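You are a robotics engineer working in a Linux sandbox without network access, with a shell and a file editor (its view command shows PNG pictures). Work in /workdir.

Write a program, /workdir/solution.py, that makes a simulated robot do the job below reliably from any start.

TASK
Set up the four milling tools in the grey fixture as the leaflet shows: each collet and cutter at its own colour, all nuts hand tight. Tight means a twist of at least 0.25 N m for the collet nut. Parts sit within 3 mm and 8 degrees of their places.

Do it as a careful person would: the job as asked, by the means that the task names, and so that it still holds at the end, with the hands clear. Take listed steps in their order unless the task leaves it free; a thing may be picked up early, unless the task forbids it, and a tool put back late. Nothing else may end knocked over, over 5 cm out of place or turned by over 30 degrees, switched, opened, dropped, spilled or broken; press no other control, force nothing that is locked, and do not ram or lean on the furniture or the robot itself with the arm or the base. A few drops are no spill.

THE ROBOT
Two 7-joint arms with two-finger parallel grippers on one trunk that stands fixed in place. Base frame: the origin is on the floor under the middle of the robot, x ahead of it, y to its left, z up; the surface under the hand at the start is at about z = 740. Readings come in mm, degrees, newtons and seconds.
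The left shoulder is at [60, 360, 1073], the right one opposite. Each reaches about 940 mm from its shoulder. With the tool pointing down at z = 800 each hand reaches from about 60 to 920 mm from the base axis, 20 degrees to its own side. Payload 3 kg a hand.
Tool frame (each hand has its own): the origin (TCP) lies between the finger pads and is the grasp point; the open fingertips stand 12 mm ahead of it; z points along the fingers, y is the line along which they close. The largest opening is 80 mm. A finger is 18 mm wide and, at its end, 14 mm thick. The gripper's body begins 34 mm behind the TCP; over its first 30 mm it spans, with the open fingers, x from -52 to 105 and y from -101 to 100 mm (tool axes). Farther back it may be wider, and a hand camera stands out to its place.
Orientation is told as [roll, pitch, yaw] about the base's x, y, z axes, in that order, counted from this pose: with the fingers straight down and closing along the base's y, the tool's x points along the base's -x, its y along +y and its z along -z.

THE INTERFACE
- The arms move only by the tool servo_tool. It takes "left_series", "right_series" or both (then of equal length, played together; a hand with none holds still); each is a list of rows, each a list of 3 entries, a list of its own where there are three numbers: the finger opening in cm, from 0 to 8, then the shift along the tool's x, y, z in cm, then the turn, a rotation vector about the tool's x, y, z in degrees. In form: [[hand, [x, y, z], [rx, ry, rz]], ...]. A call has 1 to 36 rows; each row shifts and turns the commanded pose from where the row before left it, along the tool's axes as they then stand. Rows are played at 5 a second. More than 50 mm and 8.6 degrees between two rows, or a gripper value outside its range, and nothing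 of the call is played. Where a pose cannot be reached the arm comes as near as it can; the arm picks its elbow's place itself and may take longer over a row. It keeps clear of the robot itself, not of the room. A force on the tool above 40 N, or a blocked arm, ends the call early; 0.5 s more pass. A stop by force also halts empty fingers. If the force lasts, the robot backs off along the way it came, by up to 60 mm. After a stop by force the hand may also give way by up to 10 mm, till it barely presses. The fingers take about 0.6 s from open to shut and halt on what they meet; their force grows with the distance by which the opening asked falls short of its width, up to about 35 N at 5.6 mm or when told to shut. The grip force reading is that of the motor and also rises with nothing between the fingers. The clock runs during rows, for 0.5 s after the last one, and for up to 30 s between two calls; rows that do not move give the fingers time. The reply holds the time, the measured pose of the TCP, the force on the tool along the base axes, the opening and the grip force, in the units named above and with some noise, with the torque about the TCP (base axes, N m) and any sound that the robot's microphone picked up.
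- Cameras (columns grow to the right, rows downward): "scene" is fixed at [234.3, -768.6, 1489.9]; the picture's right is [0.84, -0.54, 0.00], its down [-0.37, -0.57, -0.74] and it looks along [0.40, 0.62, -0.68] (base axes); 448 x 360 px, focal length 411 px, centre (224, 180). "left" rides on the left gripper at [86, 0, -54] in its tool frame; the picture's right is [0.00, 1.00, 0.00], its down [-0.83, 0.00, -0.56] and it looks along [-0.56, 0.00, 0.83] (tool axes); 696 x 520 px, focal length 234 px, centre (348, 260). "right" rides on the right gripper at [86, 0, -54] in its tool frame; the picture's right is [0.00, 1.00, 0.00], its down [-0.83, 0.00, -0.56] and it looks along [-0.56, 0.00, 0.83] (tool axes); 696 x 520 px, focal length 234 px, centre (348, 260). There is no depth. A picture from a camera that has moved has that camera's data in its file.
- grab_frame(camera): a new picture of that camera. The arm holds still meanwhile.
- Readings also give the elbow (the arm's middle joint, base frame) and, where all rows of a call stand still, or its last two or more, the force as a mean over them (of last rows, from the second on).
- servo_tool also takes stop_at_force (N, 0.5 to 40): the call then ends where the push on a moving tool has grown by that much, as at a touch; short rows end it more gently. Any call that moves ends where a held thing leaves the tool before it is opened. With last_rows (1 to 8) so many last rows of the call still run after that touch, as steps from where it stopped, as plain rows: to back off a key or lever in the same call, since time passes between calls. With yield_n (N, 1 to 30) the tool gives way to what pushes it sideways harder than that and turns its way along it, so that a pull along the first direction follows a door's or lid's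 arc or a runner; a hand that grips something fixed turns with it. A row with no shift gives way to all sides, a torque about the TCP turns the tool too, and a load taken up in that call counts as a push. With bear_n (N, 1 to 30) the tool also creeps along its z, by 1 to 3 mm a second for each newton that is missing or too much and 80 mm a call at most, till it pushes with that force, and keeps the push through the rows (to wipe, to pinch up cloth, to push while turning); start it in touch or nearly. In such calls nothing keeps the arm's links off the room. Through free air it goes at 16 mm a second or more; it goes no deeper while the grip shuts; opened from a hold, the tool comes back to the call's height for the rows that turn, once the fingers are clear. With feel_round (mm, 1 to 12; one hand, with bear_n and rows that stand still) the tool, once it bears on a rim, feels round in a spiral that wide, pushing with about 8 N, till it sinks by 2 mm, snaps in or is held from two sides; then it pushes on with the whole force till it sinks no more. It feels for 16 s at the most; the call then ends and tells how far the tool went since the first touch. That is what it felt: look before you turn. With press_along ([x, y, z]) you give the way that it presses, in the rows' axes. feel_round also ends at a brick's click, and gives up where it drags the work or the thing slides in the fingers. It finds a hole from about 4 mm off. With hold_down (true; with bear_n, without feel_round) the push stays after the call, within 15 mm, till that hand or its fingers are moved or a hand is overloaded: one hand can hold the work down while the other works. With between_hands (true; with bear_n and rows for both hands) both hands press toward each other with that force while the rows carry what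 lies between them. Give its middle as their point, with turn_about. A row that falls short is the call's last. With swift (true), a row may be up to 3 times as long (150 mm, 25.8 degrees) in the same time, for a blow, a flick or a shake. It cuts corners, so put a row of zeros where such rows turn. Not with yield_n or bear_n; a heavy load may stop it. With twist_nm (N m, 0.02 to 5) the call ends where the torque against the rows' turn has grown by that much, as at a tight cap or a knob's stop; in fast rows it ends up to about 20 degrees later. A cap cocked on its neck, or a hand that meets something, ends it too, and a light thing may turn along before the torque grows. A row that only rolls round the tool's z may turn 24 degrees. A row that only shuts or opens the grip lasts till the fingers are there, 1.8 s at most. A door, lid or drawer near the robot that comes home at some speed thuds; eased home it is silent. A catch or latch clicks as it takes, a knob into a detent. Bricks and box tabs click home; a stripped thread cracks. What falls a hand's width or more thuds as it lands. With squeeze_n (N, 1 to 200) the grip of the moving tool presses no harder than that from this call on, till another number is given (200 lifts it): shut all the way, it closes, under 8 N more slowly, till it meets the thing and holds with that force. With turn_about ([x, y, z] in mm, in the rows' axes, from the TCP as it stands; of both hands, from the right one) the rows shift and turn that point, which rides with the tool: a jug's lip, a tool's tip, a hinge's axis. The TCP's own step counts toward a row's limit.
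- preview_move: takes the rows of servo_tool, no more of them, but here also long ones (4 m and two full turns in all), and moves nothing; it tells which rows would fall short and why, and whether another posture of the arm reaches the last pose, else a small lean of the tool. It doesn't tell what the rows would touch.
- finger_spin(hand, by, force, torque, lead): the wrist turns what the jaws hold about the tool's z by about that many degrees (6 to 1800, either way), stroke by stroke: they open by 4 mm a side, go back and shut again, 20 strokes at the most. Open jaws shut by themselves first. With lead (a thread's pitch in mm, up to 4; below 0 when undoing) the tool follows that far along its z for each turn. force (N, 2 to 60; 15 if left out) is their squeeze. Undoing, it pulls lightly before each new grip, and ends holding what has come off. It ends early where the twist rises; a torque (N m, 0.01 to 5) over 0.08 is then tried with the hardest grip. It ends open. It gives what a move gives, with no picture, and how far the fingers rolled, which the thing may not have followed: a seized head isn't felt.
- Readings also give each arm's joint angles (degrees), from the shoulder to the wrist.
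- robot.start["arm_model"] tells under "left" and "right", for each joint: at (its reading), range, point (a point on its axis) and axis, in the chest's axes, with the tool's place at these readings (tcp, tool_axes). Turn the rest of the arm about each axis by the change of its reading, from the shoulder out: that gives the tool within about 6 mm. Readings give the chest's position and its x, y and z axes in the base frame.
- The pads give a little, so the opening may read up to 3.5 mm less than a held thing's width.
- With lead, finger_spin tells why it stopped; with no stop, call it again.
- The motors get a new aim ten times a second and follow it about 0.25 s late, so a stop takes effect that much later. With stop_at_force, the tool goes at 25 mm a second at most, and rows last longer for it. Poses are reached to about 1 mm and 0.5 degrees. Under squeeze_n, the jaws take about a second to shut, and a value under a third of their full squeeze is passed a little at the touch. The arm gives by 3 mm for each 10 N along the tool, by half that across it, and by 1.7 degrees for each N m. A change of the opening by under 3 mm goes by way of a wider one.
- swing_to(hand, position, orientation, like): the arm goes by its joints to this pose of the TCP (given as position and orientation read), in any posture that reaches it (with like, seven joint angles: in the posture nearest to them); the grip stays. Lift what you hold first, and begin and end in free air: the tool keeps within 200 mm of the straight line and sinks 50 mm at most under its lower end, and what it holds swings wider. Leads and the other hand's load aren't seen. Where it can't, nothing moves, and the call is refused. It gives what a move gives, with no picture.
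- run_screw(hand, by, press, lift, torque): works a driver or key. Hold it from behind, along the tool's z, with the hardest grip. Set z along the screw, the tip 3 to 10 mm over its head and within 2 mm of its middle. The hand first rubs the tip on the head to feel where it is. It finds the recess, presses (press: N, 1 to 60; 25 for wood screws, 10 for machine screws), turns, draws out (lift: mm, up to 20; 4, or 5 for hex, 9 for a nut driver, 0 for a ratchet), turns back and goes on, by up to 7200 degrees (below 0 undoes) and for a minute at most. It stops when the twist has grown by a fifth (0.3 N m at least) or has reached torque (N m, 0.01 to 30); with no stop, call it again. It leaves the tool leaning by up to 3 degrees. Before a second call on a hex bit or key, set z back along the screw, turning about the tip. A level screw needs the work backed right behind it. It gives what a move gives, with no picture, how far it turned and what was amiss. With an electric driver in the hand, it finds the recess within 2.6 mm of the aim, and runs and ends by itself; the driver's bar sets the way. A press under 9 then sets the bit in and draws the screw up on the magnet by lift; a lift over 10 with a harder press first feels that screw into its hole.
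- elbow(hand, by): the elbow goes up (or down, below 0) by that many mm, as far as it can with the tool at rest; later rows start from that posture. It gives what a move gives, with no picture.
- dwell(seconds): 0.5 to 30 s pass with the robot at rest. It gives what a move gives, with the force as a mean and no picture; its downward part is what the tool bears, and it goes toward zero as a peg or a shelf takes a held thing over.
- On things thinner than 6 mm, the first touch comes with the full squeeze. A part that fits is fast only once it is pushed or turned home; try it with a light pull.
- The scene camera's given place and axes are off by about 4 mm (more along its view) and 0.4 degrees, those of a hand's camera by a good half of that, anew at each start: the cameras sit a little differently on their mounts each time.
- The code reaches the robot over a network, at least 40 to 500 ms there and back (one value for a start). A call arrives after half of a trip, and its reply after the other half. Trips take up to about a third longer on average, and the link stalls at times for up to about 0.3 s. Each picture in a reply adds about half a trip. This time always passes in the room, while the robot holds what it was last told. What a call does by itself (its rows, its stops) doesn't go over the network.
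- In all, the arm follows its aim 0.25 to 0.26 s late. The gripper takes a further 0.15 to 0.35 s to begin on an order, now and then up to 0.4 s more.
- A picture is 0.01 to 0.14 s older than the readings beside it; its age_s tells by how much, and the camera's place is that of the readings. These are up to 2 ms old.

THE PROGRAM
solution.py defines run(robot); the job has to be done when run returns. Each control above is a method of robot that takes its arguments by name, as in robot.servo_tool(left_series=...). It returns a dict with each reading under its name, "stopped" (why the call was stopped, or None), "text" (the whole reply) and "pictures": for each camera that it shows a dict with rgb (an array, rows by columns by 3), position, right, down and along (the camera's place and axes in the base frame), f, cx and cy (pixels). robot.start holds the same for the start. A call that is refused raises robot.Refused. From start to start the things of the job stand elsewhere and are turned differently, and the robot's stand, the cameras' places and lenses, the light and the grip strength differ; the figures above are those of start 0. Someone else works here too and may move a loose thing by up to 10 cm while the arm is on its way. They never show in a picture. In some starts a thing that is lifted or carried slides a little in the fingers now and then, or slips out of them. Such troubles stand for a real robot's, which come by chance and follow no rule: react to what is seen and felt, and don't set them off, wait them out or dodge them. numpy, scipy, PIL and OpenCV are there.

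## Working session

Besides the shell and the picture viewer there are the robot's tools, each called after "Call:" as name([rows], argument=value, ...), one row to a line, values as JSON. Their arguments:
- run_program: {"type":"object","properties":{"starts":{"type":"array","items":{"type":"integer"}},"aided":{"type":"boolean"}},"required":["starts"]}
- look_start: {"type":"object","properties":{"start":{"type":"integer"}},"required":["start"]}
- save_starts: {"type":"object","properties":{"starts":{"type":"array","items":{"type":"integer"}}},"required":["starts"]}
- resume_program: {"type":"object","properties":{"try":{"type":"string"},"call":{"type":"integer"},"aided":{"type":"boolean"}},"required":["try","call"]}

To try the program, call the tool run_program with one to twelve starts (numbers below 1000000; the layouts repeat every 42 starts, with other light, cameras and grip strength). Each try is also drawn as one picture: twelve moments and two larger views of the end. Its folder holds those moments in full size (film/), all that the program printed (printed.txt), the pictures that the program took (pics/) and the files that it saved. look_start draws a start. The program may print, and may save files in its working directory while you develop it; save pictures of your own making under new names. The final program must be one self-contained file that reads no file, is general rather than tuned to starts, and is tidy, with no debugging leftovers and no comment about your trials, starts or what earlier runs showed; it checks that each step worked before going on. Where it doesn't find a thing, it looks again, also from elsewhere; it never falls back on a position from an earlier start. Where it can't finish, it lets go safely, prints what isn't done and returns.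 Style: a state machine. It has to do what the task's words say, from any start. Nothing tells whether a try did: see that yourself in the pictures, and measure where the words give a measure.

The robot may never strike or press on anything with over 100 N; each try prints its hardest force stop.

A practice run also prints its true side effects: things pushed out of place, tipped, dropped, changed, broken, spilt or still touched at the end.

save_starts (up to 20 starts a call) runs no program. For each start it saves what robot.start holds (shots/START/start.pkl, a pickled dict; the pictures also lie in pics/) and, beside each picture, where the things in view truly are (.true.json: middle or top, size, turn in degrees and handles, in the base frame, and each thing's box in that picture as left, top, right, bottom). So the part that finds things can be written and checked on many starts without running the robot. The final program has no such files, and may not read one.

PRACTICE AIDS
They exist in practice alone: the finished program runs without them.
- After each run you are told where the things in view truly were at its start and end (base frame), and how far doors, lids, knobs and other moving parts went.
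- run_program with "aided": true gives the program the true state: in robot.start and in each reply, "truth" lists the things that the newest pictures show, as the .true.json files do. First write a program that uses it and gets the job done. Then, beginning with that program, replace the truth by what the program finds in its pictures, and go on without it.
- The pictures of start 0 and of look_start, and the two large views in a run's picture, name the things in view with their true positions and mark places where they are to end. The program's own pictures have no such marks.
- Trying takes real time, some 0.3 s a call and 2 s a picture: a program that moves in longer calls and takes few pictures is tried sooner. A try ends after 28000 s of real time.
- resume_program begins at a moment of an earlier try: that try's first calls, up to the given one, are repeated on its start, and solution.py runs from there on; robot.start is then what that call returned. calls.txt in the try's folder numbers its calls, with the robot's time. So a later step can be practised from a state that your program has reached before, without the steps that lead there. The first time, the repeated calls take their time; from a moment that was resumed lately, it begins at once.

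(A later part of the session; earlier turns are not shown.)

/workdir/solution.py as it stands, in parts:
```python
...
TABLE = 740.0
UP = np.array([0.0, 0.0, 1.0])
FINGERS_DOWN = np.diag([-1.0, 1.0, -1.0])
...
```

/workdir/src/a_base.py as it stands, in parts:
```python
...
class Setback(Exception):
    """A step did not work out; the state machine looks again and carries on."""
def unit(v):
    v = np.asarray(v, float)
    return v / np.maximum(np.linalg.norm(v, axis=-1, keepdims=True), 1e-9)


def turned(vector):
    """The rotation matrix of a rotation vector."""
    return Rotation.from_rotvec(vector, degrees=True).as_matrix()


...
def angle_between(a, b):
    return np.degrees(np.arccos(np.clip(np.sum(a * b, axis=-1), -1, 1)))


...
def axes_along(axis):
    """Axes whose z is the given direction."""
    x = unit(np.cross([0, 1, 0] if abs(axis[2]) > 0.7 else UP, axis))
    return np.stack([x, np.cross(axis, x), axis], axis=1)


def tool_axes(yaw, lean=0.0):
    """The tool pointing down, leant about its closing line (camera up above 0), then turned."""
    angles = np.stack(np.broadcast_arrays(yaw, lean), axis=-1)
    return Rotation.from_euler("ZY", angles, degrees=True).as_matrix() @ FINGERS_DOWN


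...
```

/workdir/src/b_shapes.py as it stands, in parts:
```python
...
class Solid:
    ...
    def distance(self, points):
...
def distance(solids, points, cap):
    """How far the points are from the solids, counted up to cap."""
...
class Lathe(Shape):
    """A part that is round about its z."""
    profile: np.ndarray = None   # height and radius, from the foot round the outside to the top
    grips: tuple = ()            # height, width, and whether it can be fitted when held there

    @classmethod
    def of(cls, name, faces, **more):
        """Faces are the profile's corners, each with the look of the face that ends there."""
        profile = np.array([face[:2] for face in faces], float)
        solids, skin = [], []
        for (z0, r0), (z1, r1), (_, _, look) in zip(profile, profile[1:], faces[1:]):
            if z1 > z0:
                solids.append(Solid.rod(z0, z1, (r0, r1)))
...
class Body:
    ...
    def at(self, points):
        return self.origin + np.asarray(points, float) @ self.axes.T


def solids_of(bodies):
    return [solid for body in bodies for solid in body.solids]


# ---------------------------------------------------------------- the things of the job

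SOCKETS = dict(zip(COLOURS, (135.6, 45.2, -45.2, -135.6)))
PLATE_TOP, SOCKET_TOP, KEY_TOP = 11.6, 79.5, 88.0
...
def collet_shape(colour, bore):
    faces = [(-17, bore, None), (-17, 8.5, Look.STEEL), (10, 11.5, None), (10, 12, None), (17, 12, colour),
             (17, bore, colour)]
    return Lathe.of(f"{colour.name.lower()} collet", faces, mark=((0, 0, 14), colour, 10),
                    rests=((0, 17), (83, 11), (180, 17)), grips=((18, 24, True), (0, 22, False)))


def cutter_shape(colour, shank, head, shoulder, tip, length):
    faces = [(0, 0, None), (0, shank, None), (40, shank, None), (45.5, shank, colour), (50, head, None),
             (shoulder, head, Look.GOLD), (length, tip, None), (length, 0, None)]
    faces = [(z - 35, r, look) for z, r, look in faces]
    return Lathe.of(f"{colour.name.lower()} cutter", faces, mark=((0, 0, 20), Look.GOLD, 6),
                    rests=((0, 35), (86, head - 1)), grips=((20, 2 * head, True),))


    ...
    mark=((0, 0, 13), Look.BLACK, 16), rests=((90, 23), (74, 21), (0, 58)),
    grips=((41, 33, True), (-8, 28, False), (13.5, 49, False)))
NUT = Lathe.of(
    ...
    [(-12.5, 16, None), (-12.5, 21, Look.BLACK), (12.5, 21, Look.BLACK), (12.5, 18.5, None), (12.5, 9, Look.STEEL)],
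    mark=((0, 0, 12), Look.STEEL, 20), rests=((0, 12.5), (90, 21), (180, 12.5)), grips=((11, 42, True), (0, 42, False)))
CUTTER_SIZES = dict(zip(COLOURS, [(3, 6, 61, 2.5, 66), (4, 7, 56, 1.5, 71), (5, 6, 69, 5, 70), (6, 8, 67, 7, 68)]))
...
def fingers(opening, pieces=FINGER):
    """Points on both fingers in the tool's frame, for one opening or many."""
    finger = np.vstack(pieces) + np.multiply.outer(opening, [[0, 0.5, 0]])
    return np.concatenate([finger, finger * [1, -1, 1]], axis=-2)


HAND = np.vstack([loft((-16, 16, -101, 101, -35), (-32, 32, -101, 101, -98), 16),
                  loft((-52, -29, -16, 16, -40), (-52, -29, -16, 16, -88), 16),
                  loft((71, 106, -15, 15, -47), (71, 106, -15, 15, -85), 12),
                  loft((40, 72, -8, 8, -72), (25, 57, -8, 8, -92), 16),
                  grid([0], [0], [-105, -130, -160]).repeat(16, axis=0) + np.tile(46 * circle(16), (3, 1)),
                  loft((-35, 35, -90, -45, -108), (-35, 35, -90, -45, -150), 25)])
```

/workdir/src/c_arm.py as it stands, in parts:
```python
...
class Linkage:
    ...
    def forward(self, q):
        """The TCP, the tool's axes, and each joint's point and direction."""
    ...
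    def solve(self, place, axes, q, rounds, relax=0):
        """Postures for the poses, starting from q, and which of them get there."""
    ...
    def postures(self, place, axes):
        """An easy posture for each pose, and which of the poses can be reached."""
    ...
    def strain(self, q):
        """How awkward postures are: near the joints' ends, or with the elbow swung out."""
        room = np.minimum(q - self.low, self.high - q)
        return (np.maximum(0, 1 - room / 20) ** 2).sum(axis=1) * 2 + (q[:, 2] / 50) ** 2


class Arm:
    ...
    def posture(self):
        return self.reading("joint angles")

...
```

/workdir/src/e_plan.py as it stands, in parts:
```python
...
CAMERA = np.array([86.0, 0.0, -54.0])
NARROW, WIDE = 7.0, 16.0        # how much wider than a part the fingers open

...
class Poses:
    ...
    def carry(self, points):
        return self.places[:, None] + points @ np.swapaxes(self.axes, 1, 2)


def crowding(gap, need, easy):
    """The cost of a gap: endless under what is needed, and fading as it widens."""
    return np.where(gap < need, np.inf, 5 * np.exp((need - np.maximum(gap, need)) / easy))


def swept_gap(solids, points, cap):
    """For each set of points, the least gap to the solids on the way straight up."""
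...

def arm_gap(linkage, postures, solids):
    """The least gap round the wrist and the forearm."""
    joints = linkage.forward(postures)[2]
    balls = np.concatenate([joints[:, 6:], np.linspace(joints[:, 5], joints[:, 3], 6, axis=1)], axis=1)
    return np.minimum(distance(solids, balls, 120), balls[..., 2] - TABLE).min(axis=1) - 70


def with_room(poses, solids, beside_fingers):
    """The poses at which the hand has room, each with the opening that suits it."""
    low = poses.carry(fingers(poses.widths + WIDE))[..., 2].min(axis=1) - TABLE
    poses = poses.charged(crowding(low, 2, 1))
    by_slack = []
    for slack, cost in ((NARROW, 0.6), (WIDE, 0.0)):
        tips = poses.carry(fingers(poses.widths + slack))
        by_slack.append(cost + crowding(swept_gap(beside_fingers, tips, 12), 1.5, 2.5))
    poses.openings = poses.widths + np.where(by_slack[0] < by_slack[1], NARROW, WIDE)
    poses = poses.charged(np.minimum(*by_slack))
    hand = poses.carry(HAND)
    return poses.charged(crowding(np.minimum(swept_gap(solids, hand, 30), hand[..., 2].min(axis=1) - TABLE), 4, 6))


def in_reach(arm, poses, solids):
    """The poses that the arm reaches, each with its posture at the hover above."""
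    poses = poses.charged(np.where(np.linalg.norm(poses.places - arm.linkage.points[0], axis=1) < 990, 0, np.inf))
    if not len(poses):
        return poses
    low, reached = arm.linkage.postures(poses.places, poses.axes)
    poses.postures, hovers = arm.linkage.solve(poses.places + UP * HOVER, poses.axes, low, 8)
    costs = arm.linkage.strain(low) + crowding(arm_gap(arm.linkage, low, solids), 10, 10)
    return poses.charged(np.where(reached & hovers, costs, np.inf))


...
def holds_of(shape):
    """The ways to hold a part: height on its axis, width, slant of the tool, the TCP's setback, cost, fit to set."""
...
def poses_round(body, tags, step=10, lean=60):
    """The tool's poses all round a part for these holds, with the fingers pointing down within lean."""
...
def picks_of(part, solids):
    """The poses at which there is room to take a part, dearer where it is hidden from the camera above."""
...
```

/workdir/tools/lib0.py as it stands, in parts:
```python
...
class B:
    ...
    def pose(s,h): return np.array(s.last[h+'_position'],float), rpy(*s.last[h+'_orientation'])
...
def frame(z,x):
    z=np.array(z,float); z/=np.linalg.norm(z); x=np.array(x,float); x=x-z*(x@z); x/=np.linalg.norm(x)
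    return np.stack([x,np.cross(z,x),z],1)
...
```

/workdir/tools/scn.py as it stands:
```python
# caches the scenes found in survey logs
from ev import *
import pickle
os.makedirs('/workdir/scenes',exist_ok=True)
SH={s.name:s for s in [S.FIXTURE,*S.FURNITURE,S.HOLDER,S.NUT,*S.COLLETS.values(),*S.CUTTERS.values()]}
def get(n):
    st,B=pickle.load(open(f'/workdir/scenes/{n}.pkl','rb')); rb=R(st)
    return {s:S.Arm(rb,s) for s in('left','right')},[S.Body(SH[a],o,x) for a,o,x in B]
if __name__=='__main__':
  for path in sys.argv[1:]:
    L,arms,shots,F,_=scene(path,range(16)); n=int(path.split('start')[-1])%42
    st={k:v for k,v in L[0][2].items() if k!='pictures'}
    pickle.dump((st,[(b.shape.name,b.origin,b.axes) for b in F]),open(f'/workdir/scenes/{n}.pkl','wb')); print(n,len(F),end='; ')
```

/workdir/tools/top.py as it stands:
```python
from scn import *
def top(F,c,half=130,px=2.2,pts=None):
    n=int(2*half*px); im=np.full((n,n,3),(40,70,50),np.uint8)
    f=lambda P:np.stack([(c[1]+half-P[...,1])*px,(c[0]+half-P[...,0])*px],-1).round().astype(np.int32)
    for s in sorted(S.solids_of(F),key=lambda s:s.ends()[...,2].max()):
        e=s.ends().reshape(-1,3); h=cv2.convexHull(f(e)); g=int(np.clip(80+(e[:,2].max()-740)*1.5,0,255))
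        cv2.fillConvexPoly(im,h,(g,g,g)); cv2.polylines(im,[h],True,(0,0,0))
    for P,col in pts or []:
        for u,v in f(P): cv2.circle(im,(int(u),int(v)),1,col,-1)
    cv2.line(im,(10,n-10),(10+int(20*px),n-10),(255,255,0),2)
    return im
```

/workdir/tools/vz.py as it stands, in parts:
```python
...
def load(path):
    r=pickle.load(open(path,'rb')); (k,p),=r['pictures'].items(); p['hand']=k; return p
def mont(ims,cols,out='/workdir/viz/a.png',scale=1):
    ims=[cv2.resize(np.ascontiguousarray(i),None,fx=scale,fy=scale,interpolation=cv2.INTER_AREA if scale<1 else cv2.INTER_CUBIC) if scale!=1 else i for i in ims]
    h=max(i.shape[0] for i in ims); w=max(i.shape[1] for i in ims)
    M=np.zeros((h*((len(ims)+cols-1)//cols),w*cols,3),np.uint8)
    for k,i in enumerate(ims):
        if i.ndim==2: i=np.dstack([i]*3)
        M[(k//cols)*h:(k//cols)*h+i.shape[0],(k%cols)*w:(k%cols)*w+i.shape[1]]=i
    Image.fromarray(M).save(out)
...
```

View /workdir/viz/a.png

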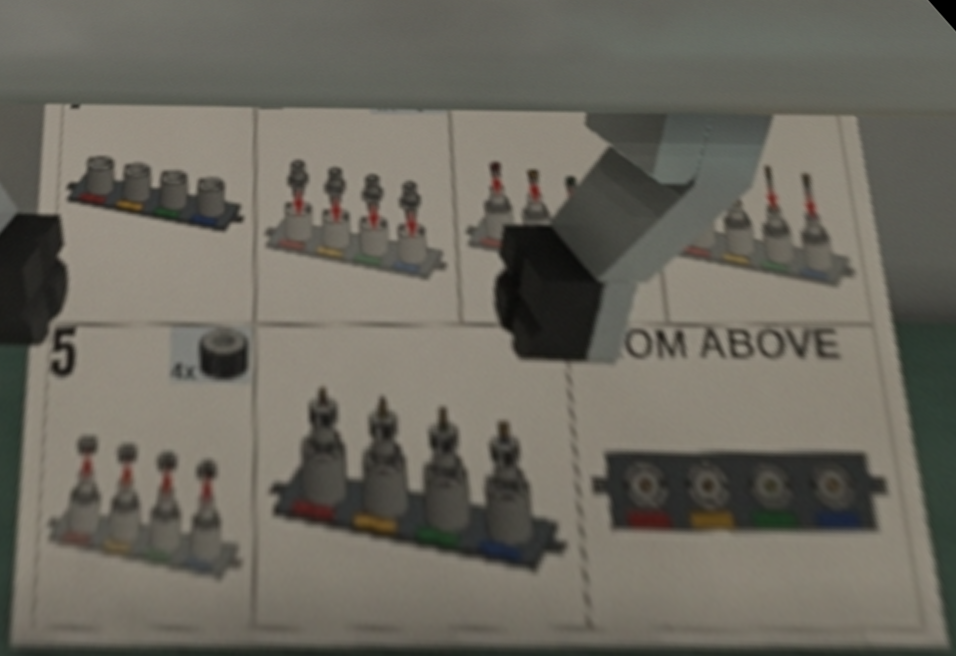

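```bash
cd /workdir; python3 - <<'E'
import re
p='src/b_shapes.py'; s=open(p).read()
s=s.replace("grips=((41, 33, True), (-8, 28, False), (13.5, 49, False)))","grips=((41, 33, True), (50, 33, True), (13.5, 49, False), (-8, 29, False), (-20, 26, False)))")
s=s.replace("grips=((18, 24, True), (0, 22, False)))","grips=((18, 24, True), (0, 22, False), (-14, 19, False)))")
open(p,'w').write(s)
p='src/e_plan.py'; s=open(p).read()
a=s.index('def arm_gap'); b=s.index('def with_room')
s=s[:a]+'''def arm_gap(linkage, postures, solids):
    """The least gap round the wrist and the forearm, taken as a cluster of balls."""
    joints, lines = linkage.forward(postures)[2:]
    forearm = joints[:, 5:6] + FOREARM @ lines[:, 4:6]
    balls = np.concatenate([forearm, joints[:, 6:] + [[-30], [10]] * lines[:, 6:]], axis=1)
    return np.minimum(distance(solids, balls, 110), balls[..., 2] - TABLE).min(axis=1) - 58


'''+s[b:]
s=s.replace("NARROW, WIDE =","FOREARM = np.array([[0, 0], [0, -70], [-80, -60], [-160, -50], [-220, 0], [-300, 0]])\nNARROW, WIDE =")
s=s.replace("crowding(arm_gap(arm.linkage, low, solids), 10, 10)","crowding(arm_gap(arm.linkage, low, solids), 8, 10)")
open(p,'w').write(s)
E
cat > /tmp/d.py <<'E'
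import sys; sys.path.insert(0,'/workdir/tools')
from scn import *
arms,F=get(1)
for a in arms.values():
    l=a.linkage; print(a.side,l.zero); print(np.c_[l.points,l.lines]); print(l.tcp)
for n,xy in ((12,(586,151)),(32,(732,47)),(38,(696,117)),(15,(667,-267)),(35,(838,14))):
    arms,F=get(n); b=min(F[4:],key=lambda b:np.linalg.norm(b.origin[:2]-xy))
    for tag,o in (('all',[x for x in F if x is not b]),('furn',F[:4])):
        so=S.solids_of(o); P=S.picks_of(b,so); H=S.holds_of(b.shape); print(n,tag,b.shape.name,len(P),end=' ')
        for a in arms.values():
            Q=S.in_reach(a,P,so)
            print(a.side,len(Q),[(H[t,:4].tolist(),round(c,1)) for t,c in zip(Q.tags[:2],Q.costs[:2])],end=' ')
        print()
E
python3 /tmp/d.py
```

```text
left [  9.42  -8.27   6.67 124.2    1.07  64.02  15.53]
[[  60.1   360.   1073.      0.      0.     -1.  ]
 [  60.1   360.   1073.      0.16    0.99    0.  ]
 [  15.3   367.4  1385.7     0.14   -0.02   -0.99]
 [  93.7   344.7  1397.5     0.28    0.96    0.02]
 [ 460.6   241.   1303.4    -0.87    0.24    0.44]
 [ 460.6   241.   1303.4     0.27    0.96    0.  ]
 [ 545.4   217.4  1196.4     0.      0.      1.  ]]
[ 545.4  217.4 1096.4]
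right [  9.01 -25.31   5.78 141.79   2.76  63.46  13.03]
[[  60.1  -360.   1073.      0.      0.      1.  ]
 [  60.1  -360.   1073.     -0.16    0.99    0.  ]
 [ -73.3  -381.2  1358.7    -0.42   -0.07    0.9 ]
 [  -1.3  -361.3  1393.8    -0.25    0.97   -0.04]
 [ 368.3  -271.9  1295.7     0.87    0.2    -0.45]
 [ 368.3  -271.9  1295.7    -0.22    0.97    0.  ]
 [ 454.   -252.1  1188.7    -0.     -0.     -1.  ]]
[ 454.  -252.1 1088.7]
12 all tool holder 0 left 0 [] right 0 [] 
12 furn tool holder 0 left 0 [] right 0 [] 
32 all tool holder 0 left 0 [] right 0 [] 
32 furn tool holder 0 left 0 [] right 0 [] 
38 all tool holder 0 left 0 [] right 0 [] 
38 furn tool holder 1 left 0 [] right 0 [] 
15 all blue collet 0 left 0 [] right 0 [] 
15 furn blue collet 0 left 0 [] right 0 [] 
35 all tool holder 263 left 0 [] right 0 [] 
35 furn tool holder 291 left 0 [] right 0 [] 
```

```bash
cd /workdir; python3 - <<'E'
p='src/e_plan.py'; s=open(p).read()
a=s.index('def arm_gap'); b=s.index('def with_room')
s=s[:a]+'''def arm_gap(linkage, postures, solids):
    """The least gap round the wrist and the forearm, taken as a cluster of balls."""
    _, axes, joints, lines = linkage.forward(postures)
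    up_the_arm = lines[:, 4] * np.sign(np.sum(lines[:, 4] * (joints[:, 3] - joints[:, 5]), axis=1, keepdims=True))
    forearm = joints[:, 5:6] + FOREARM @ np.stack([up_the_arm, lines[:, 5]], axis=1)
    balls = np.concatenate([forearm, joints[:, 6:] - [[80], [125]] * axes[:, None, :, 2]], axis=1)
    return np.minimum(distance(solids, balls, 110), balls[..., 2] - TABLE).min(axis=1) - 56


'''+s[b:]
s=s.replace("[[0, 0], [0, -70], [-80, -60], [-160, -50], [-220, 0], [-300, 0]]","[[0, 0], [0, 70], [80, 60], [160, 50], [220, 0], [300, 0]]")
open(p,'w').write(s)
E
cat > /tmp/d.py <<'E'
import sys; sys.path.insert(0,'/workdir/tools')
from top import *
ims=[]
for n,xy in ((12,(586,151)),(32,(732,47)),(38,(696,117)),(15,(667,-267)),(35,(838,14))):
    arms,F=get(n); b=min(F[4:],key=lambda b:np.linalg.norm(b.origin[:2]-xy))
    so=S.solids_of(F[:4]); H=S.holds_of(b.shape)
    P=S.poses_round(b,np.arange(len(H)))
    tips=P.carry(S.fingers(P.widths+7)); hand=P.carry(S.HAND)
    g=np.minimum(S.swept_gap(so,tips,12),tips[...,2].min(1)-740); h=np.minimum(S.swept_gap(so,hand,30),hand[...,2].min(1)-740)
    print(n,len(P),b.origin,b.axis)
    sc=np.minimum(g,h-3)
    for i in np.argsort(-sc)[:4]: print('   ',H[P.tags[i],:4],'finger',g[i].round(1),'hand',h[i].round(1),'z',P.axes[i][:,2],'y',P.axes[i][:,1])
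    i=sc.argmax(); ims.append(top(F,b.origin,100,2.2,[(tips[i],(255,0,0))]))
    P=S.picks_of(b,so)
    for a in arms.values():
        Q=S.in_reach(a,P,so); print('  ',a.side,len(Q),[(H[t,:4].tolist(),round(c,1)) for t,c in zip(Q.tags[:2],Q.costs[:2])])
mont(ims,3)
E
python3 /tmp/d.py
```

```text
12 2020 [585.67 150.67 762.68] [-0.92  0.38  0.15]
    [-20.  26. -80.   8.] finger -1.1 hand 1.1 z [ 0.09  0.15 -0.98] y [-0.4  -0.9  -0.17]
    [-20.  26.  80.   8.] finger -1.1 hand 1.1 z [ 0.09  0.15 -0.98] y [0.4  0.9  0.17]
    [-8. 29. 90.  8.] finger -0.8 hand 0.9 z [-0.07  0.21 -0.97] y [0.4  0.9  0.17]
    [ -8.  29. -90.   8.] finger -0.8 hand 0.9 z [-0.07  0.21 -0.97] y [-0.4  -0.9  -0.17]
   left 0 []
   right 0 []
32 1964 [732.27  46.62 761.39] [-0.92  0.27  0.28]
    [-20.  26. -90.   8.] finger -0.4 hand 3.4 z [-0.16  0.4  -0.9 ] y [-0.36 -0.87 -0.33]
    [-20.  26.  90.   8.] finger -0.4 hand 3.4 z [-0.16  0.4  -0.9 ] y [0.36 0.87 0.33]
    [ -8.  29. 110.   8.] finger -0.7 hand 4.3 z [-0.46  0.47 -0.75] y [0.36 0.87 0.33]
    [ -20.   26. -100.    8.] finger -1.5 hand 4.7 z [-0.31  0.45 -0.84] y [-0.36 -0.87 -0.33]
   left 0 []
   right 0 []
38 2014 [696.23 116.63 762.54] [ 0.06 -1.   -0.01]
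    [-20.  26. -90.   8.] finger 3.9 hand 9.3 z [-0.5  -0.02 -0.87] y [ 0.86  0.06 -0.5 ]
    [-20.  26.  90.   8.] finger 3.9 hand 9.3 z [-0.5  -0.02 -0.87] y [-0.86 -0.06  0.5 ]
    [-20.  26. 120.   8.] finger 4.9 hand 6.4 z [-0.26 -0.51 -0.82] y [-0.94 -0.06  0.34]
    [-8. 29. 90.  8.] finger 3.1 hand 9.2 z [-0.5  -0.02 -0.87] y [-0.86 -0.06  0.5 ]
   left 1 [([-20.0, 26.0, 120.0, 8.0], np.float64(9.7))]
   right 0 []
15 1742 [ 666.52 -267.36  750.73] [ 0.98 -0.18  0.12]
    [-14.  19.  70.   8.] finger -1.4 hand 8.6 z [-0.26 -0.12 -0.96] y [-0.2  -0.96  0.17]
    [-14.  19. -70.   8.] finger -1.4 hand 8.6 z [-0.26 -0.12 -0.96] y [ 0.2   0.96 -0.17]
    [-14.  19. -70.   4.] finger -1.5 hand 5.7 z [-0.23  0.04 -0.97] y [ 0.19  0.98 -0.  ]
    [-14.  19.  70.   4.] finger -1.5 hand 5.7 z [-0.23  0.04 -0.97] y [-0.19 -0.98  0.  ]
   left 0 []
   right 0 []
35 2046 [837.99  14.2  762.67] [ 0.39 -0.92 -0.01]
    [ 50.  33. -90.   8.] finger 12.0 hand 18.8 z [-0.    0.01 -1.  ] y [ 0.92  0.39 -0.  ]
    [ 50.  33. -60.   8.] finger 12.0 hand 19.2 z [-0.2   0.47 -0.86] y [ 0.92  0.39 -0.  ]
    [ 41.  33. -60.   8.] finger 12.0 hand 24.6 z [-0.2   0.47 -0.86] y [ 0.92  0.39 -0.  ]
    [ 50.  33. -70.   8.] finger 12.0 hand 25.0 z [-0.14  0.32 -0.94] y [ 0.92  0.39 -0.  ]
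   left 0 []
   right 0 []
```

View /workdir/viz/a.png

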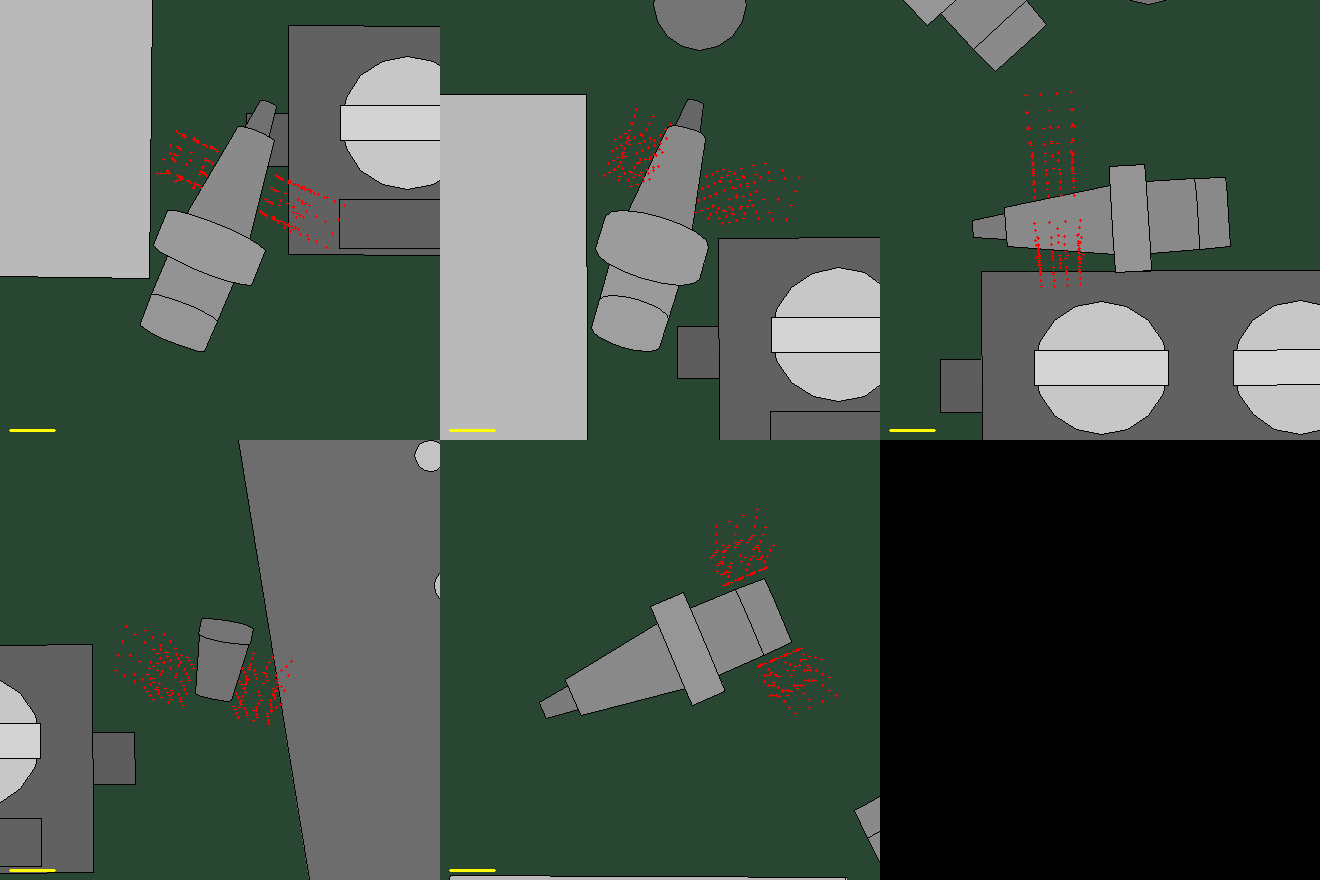

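```bash
cd /workdir; cat > /tmp/e.py <<'E'
import sys; sys.path.insert(0,'/workdir/tools')
from top import *
n,xy=35,(838,14)
arms,F=get(n); b=min(F[4:],key=lambda b:np.linalg.norm(b.origin[:2]-xy)); print(F[0].origin,F[1].origin,F[3].origin)
so=S.solids_of([x for x in F if x is not b]); H=S.holds_of(b.shape)
for tag,P in (('room',S.picks_of(b,so)),('all',S.poses_round(b,np.arange(len(H))))):
  for a in arms.values():
    q,ok=a.linkage.postures(P.places,P.axes); e=np.linalg.norm(a.linkage.forward(q)[0]-P.places,axis=1)
    g=S.arm_gap(a.linkage,q,so); print(tag,a.side,len(P),ok.sum())
    tips=P.carry(S.fingers(P.widths+7)); hand=P.carry(S.HAND)
    f=np.minimum(S.swept_gap(so,tips,12),tips[...,2].min(1)-740); h=np.minimum(S.swept_gap(so,hand,30),hand[...,2].min(1)-740)
    for i in np.argsort(e*20-np.minimum(np.minimum(g-8,f-1.5),h-4))[:4]: print('   ',H[P.tags[i],:4],ok[i],e[i].round(1),'arm',g[i].round(),'f',f[i].round(1),'h',h[i].round(1),q[i].round(),P.axes[i][:,2])
E
python3 /tmp/e.py
```

```text
[ 629.21 -319.96  740.  ] [649.82  20.06 740.  ] [ 889.93 -336.75  740.  ]
room left 263 0
    [ -20.   26. -110.    8.] False 12.8 arm 54.0 f 10.9 h 5.0 [ 11.  82.  22.  35.   0.  58. -51.] [-0.02 -0.37 -0.93]
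    [ -20.   26. -120.    8.] False 15.4 arm 54.0 f 5.0 h 13.6 [  4.  85.  35.  35.   0.  59. -54.] [-0.08 -0.57 -0.82]
    [  -8.   29. -110.    8.] False 18.8 arm 54.0 f 10.5 h 4.9 [ 12.  82.  22.  35.  -0.  57. -51.] [-0.02 -0.37 -0.93]
    [  -8.   29. -120.    8.] False 21.0 arm 54.0 f 4.4 h 13.5 [  5.  85.  35.  35.  -0.  58. -53.] [-0.08 -0.57 -0.82]
room right 263 0
    [ 50.  33. -90.   8.] False 23.0 arm 54.0 f 12.0 h 8.3 [22. 80.  1. 35. -0. 53. 89.] [ 0.16  0.08 -0.98]
    [50. 33. 90.  8.] False 23.0 arm 54.0 f 12.0 h 8.3 [ 22.  80.   1.  35.  -0.  53. -91.] [ 0.16  0.08 -0.98]
    [ 41.  33. -90.   8.] False 23.0 arm 54.0 f 12.0 h 5.7 [23. 80.  1. 35. -0. 53. 90.] [ 0.16  0.08 -0.98]
    [41. 33. 90.  8.] False 23.0 arm 54.0 f 12.0 h 5.7 [ 23.  80.   1.  35.  -0.  53. -90.] [ 0.16  0.08 -0.98]
all left 2046 342
    [ -20.   26. -120.    8.] True 0.0 arm 54.0 f 9.7 h -0.5 [ 14.  81.  11.  37.  23.  53. -62.] [ 0.05 -0.51 -0.86]
    [ -20.   26. -130.    8.] True 0.0 arm 37.0 f 8.9 h -7.0 [ 10.  75.  16.  51.  32.  42. -74.] [ 0.13 -0.64 -0.76]
    [  -8.   29. -130.    8.] True 0.0 arm 35.0 f 8.5 h -7.1 [ 11.  79.  16.  45.  31.  44. -71.] [ 0.13 -0.64 -0.76]
    [  13.5   49.  -130.     4. ] True 0.0 arm 24.0 f 10.7 h -9.1 [ 15.  80.  16.  44.  28.  34. -73.] [ 0.25 -0.59 -0.77]
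all right 2046 325
    [ 50.  33. -70.   8.] True 0.0 arm 54.0 f -0.7 h -5.7 [14. 78. 12. 47. 25. 32. 57.] [ 0.3   0.5  -0.81]
    [50. 33. 70.  8.] True 0.0 arm 54.0 f -0.7 h -5.7 [  13.   78.   15.   47.   21.   31. -121.] [ 0.3   0.5  -0.81]
    [ 13.5  49.  -60.    8. ] True 0.0 arm 54.0 f -5.4 h -5.9 [15. 82. 15. 39. 32. 40. 51.] [ 0.2   0.64 -0.75]
    [13.5 49.  60.   8. ] True 0.0 arm 54.0 f -5.4 h -5.9 [  14.   82.   17.   39.   30.   39. -128.] [ 0.2   0.64 -0.75]
```

```bash
cd /workdir; python3 - <<'E'
p='src/b_shapes.py'; s=open(p).read()
s=s.replace("""    grips: tuple = ()            # height, width, and whether it can be fitted when held there
""","""    grips: tuple = ()            # holds across it: height, width and cost
    pinches: tuple = ()          # holds along it: height, width and the TCP's distance from the axis
""")
s=s.replace("grips=((41, 33, True), (50, 33, True), (13.5, 49, False), (-8, 29, False), (-20, 26, False)))","grips=((41, 33, 0), (50, 33, 3), (13.5, 49, 1), (-8, 29, 1), (-20, 26, 4)), pinches=((13.5, 16, 30.5),))")
s=s.replace("""rests=((0, 17), (83, 11), (180, 17)), grips=((18, 24, True), (0, 22, False), (-14, 19, False)))""","""rests=((0, 17), (83, 11), (180, 17)), grips=((18, 24, 0), (0, 22, 1)),
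                    pinches=((0, 34, 5), (0, 34, 9)))""")
s=s.replace("grips=((20, 2 * head, True),))","grips=((20, 2 * head, 0),))")
s=s.replace("grips=((11, 42, True), (0, 42, False)))","grips=((11, 42, 0), (0, 42, 1)))")
s=s.replace('''        return self.origin + np.asarray(points, float) @ self.axes.T
''','''        return self.origin + np.asarray(points, float) @ self.axes.T

    def within(self, place, axes):
        """The body as seen from a frame."""
        return replace(self, origin=(self.origin - place) @ axes, axes=axes.T @ self.axes)

    def carried(self, place, axes):
        """The body that is given in a frame, with that frame at this pose."""
        return replace(self, origin=place + axes @ self.origin, axes=axes @ self.axes)
''')
open(p,'w').write(s)
E
cat > src/e_plan.py <<'E'
# ---------------------------------------------------------------- planning

HOVER = 70.0
MOST_LEAN = 61.0
NARROW, WIDE = 7.0, 16.0        # how much wider than a part the fingers open
CAMERA = np.array([86.0, 0.0, -54.0])
FOREARM = np.array([[0, 0], [0, 70], [80, 60], [160, 50], [220, 0], [300, 0]])   # from the wrist: up it, and aside
YAWS = np.arange(0, 360, 10)


@dataclass
class Poses:
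    """Poses of the tool to choose from, each with the width of what it grips, its kind of hold and its cost."""
    places: np.ndarray
    axes: np.ndarray
    widths: np.ndarray
    holds: np.ndarray
    costs: np.ndarray
    openings: np.ndarray = None
    postures: np.ndarray = None

    def __len__(self):
        return len(self.costs)

    def __getitem__(self, which):
        return Poses(*(None if column is None else column[which] for column in vars(self).values()))

    def charged(self, costs):
        """The poses that are still possible with these costs added, the cheapest first."""
        costs = self.costs + costs
        return replace(self, costs=costs)[np.argsort(costs)[:np.isfinite(costs).sum()]]

    def from_above(self):
        """The poses with the fingers pointing down enough, and closing level enough."""
        lean, askew = angle_between(self.axes[:, :, 2], -UP), np.abs(angle_between(self.axes[:, :, 1], UP) - 90)
        return self.charged(np.where((lean < MOST_LEAN) & (askew < 41), (lean / 45) ** 2 + (askew / 15) ** 2, np.inf))

    def carry(self, points):
        return self.places[:, None] + points @ np.swapaxes(self.axes, 1, 2)

    @property
    def least(self):
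        return self.costs.min(initial=np.inf)


def crowding(gap, need, easy):
    """The cost of a gap: endless under what is needed, and fading as it widens."""
    return np.where(gap < need, np.inf, 5 * np.exp((need - np.maximum(gap, need)) / easy))


def swept_gap(solids, points, cap):
    """For each set of points, the least gap to the solids on the way straight up."""
    gap = np.full(len(points), float(cap))
    for rise in (0, 12, 30, 55):
        free = gap > 0
        gap[free] = np.minimum(gap[free], distance(solids, points[free] + UP * rise, cap).min(axis=1))
    return gap


def arm_gap(linkage, postures, solids):
    """The least gap round the wrist and the forearm, taken as a cluster of balls."""
    _, axes, joints, lines = linkage.forward(postures)
    up_the_arm = lines[:, 4] * np.sign(np.sum(lines[:, 4] * (joints[:, 3] - joints[:, 5]), axis=1, keepdims=True))
    forearm = joints[:, 5:6] + FOREARM @ np.stack([up_the_arm, lines[:, 5]], axis=1)
    balls = np.concatenate([forearm, joints[:, 6:] - [[80], [125]] * axes[:, None, :, 2]], axis=1)
    return np.minimum(distance(solids, balls, 110), balls[..., 2] - TABLE).min(axis=1) - 56


def with_room(poses, solids):
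    """The poses at which the hand has room, each with the opening that suits it."""
    low = poses.carry(fingers(poses.widths + WIDE))[..., 2].min(axis=1) - TABLE
    poses = poses.charged(crowding(low, 2, 1))
    narrow, wide = (crowding(swept_gap(solids, poses.carry(fingers(poses.widths + slack)), 12), 1.5, 2.5)
                    for slack in (NARROW, WIDE))
    poses.openings = poses.widths + np.where(narrow + 0.6 < wide, NARROW, WIDE)
    poses = poses.charged(np.minimum(narrow + 0.6, wide))
    hand = poses.carry(HAND)
    return poses.charged(crowding(np.minimum(swept_gap(solids, hand, 30), hand[..., 2].min(axis=1) - TABLE), 4, 6))


def in_reach(arm, poses, solids):
    """The poses that the arm reaches, also from above, each with its posture."""
    linkage = arm.linkage
    poses = poses.charged(np.where(np.linalg.norm(poses.places - linkage.points[0], axis=1) < 990, 0, np.inf))
    if not len(poses):
        return poses
    poses.postures, reached = linkage.postures(poses.places, poses.axes)
    reached &= linkage.solve(poses.places + UP * HOVER, poses.axes, poses.postures, 8)[1]
    costs = linkage.strain(poses.postures) + crowding(arm_gap(linkage, poses.postures, solids), 8, 10)
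    return poses.charged(np.where(reached, costs, np.inf))


@cache
def holds_of(shape):
    """The ways to hold a part, as poses in its own frame."""
    holds = []
    for (height, width, cost), slant, back in product(shape.grips, range(-150, 151, 10), (0, 4, 8)):
        axes = tool_axes(0, slant)
        tcp = UP * height - axes[:, 2] * back
        pads = distance(shape.solids, tcp + fingers(width) @ axes.T, 5)
        hand = distance(shape.solids, tcp + HAND @ axes.T, 10)
        if pads.min() > -1.2 and hand.min() > 5 and (back == 0 or abs(slant) > 35):
            holds.append((tcp, axes, width, len(holds), cost + back / 4))
    for (height, width, radius), roll in product(shape.pinches, (-90, 90)):
        axes = tool_axes(0, 90) @ turned(UP * roll)
        holds.append((UP * height - axes[:, 2] * radius, axes, width, len(holds), 4.0))
    return Poses(*map(np.array, zip(*holds)))


def picks_of(part, solids):
    """The poses at which there is room to take a part, dearer where it is hidden from the camera above."""
    holds = holds_of(part.shape)
    poses = holds[np.tile(holds.holds, len(YAWS))]
    spins = (axes_along(part.axis) @ turned(np.outer(YAWS, UP))).repeat(len(holds), axis=0)
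    poses.places, poses.axes = part.origin + np.einsum("nij,nj->ni", spins, poses.places), spins @ poses.axes
    poses = with_room(poses.from_above(), solids)
    poses = poses.charged(np.where(swept_gap(part.solids, poses.carry(fingers(poses.openings)), 3) > 1, 0, np.inf))
    eyes = poses.carry(CAMERA[None]) + UP * HOVER
    marks = part.at(np.outer([part.shape.foot / 2, part.shape.top], UP))
    sight = np.linspace(marks + 0 * eyes, eyes, 16, axis=2)[:, :, 2:]
    return poses.charged(2.0 * (distance(solids, sight, 5).min(axis=2) < 0).mean(axis=1))


def tilting(axis, tilt):
    """The least turn that brings an axis to this angle from the vertical."""
    return turned(unit(np.cross(UP, axis) + [1e-9, 0, 0]) * (tilt - angle_between(axis, UP)))


def drops_of(arm, held, width, origin, tilt, solids):
    """The poses at which the arm can set down a held part (given in the tool's frame), there and so tilted."""
    axes = turned(np.outer(YAWS, UP)) @ tilting(FINGERS_DOWN @ held.axis, tilt) @ FINGERS_DOWN
    zeros = np.zeros(len(YAWS))
    poses = Poses(origin - axes @ held.origin, axes, width + zeros, zeros, zeros)
    return in_reach(arm, with_room(poses.from_above(), solids), solids)


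def route(arm, goal, solids, load):
    """The postures that lead from above the tool to above the goal, as low as is clear for the hand and its load."""
    linkage = arm.linkage
    points = np.vstack([HAND, fingers(max(arm.width, arm.opening)), load])
    for middle in ([], [linkage.HOME]):
        ends = np.array([arm.posture, goal])
        places, axes = linkage.forward(ends)[:2]
        for level in np.arange(places[:, 2].min(), 1200, 25):
            ends, reached = linkage.solve(np.maximum(places, [-np.inf, -np.inf, level]), axes, ends, 6)
            stops = [ends[0], *middle, ends[1]]
            way = np.vstack([np.linspace(a, b, int(np.abs(b - a).max() / 3) + 2) for a, b in zip(stops, stops[1:])])
            tcps, turns = linkage.forward(way)[:2]
            swept = tcps[:, None] + points @ np.swapaxes(turns, 1, 2)
            if (reached.all() and swept[..., 2].min() > TABLE + 90 and distance(solids, swept, 25).min() > 20
                    and arm_gap(linkage, way, solids).min() > 20):
                return stops
    raise Setback("there is no clear way for the arm")


E
cat > /tmp/d.py <<'E'
import sys; sys.path.insert(0,'/workdir/tools')
from top import *
for n,xy in ((12,(586,151)),(32,(732,47)),(38,(696,117)),(15,(667,-267)),(35,(838,14))):
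    arms,F=get(n); b=min(F[4:],key=lambda b:np.linalg.norm(b.origin[:2]-xy)); H=S.holds_of(b.shape)
    so=S.solids_of([x for x in F if x is not b]); t0=time.time()
    P=S.picks_of(b,so); print(n,len(H),len(P),'%.1fs'%(time.time()-t0))
    for a in arms.values():
        Q=S.in_reach(a,P,so); print('  ',a.side,len(Q),[(H.places[t].round().tolist(),w,round(float(c),1),x[:,2].round(1).tolist()) for t,w,c,x in zip(Q.holds[:2],Q.widths.tolist(),Q.costs[:2],Q.axes)])
E
python3 /tmp/d.py
```

```text
12 246 4 0.1s
   left 4 [([30.0, 0.0, 14.0], 16, 5.6, [-0.1, 0.1, -1.0]), ([30.0, 0.0, 14.0], 16, 5.7, [-0.1, 0.1, -1.0])]
   right 4 [([30.0, 0.0, 14.0], 16, 5.7, [-0.1, 0.1, -1.0]), ([30.0, 0.0, 14.0], 16, 7.1, [-0.2, -0.1, -1.0])]
32 246 5 0.1s
   left 4 [([30.0, 0.0, 14.0], 16, 6.6, [-0.3, 0.1, -1.0]), ([30.0, 0.0, 14.0], 16, 7.0, [-0.3, 0.1, -1.0])]
   right 0 []
38 246 11 0.1s
   left 7 [([30.0, 0.0, 14.0], 16, 4.4, [-0.2, -0.0, -1.0]), ([30.0, 0.0, 14.0], 16, 4.4, [-0.3, -0.0, -0.9])]
   right 3 [([30.0, 0.0, 14.0], 16, 5.5, [-0.0, 0.0, -1.0]), ([30.0, 0.0, 14.0], 16, 6.5, [-0.0, 0.0, -1.0])]
15 158 1 0.0s
   left 0 []
   right 1 [([9.0, 0.0, 0.0], 34, 12.4, [0.1, -0.0, -1.0])]
35 246 273 0.2s
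   left 1 [([30.0, 0.0, 14.0], 16, 6.7, [0.5, 0.2, -0.9])]
   right 2 [([30.0, 0.0, 14.0], 16, 4.8, [0.3, 0.1, -0.9]), ([30.0, 0.0, 14.0], 16, 5.2, [0.5, 0.2, -0.9])]
```

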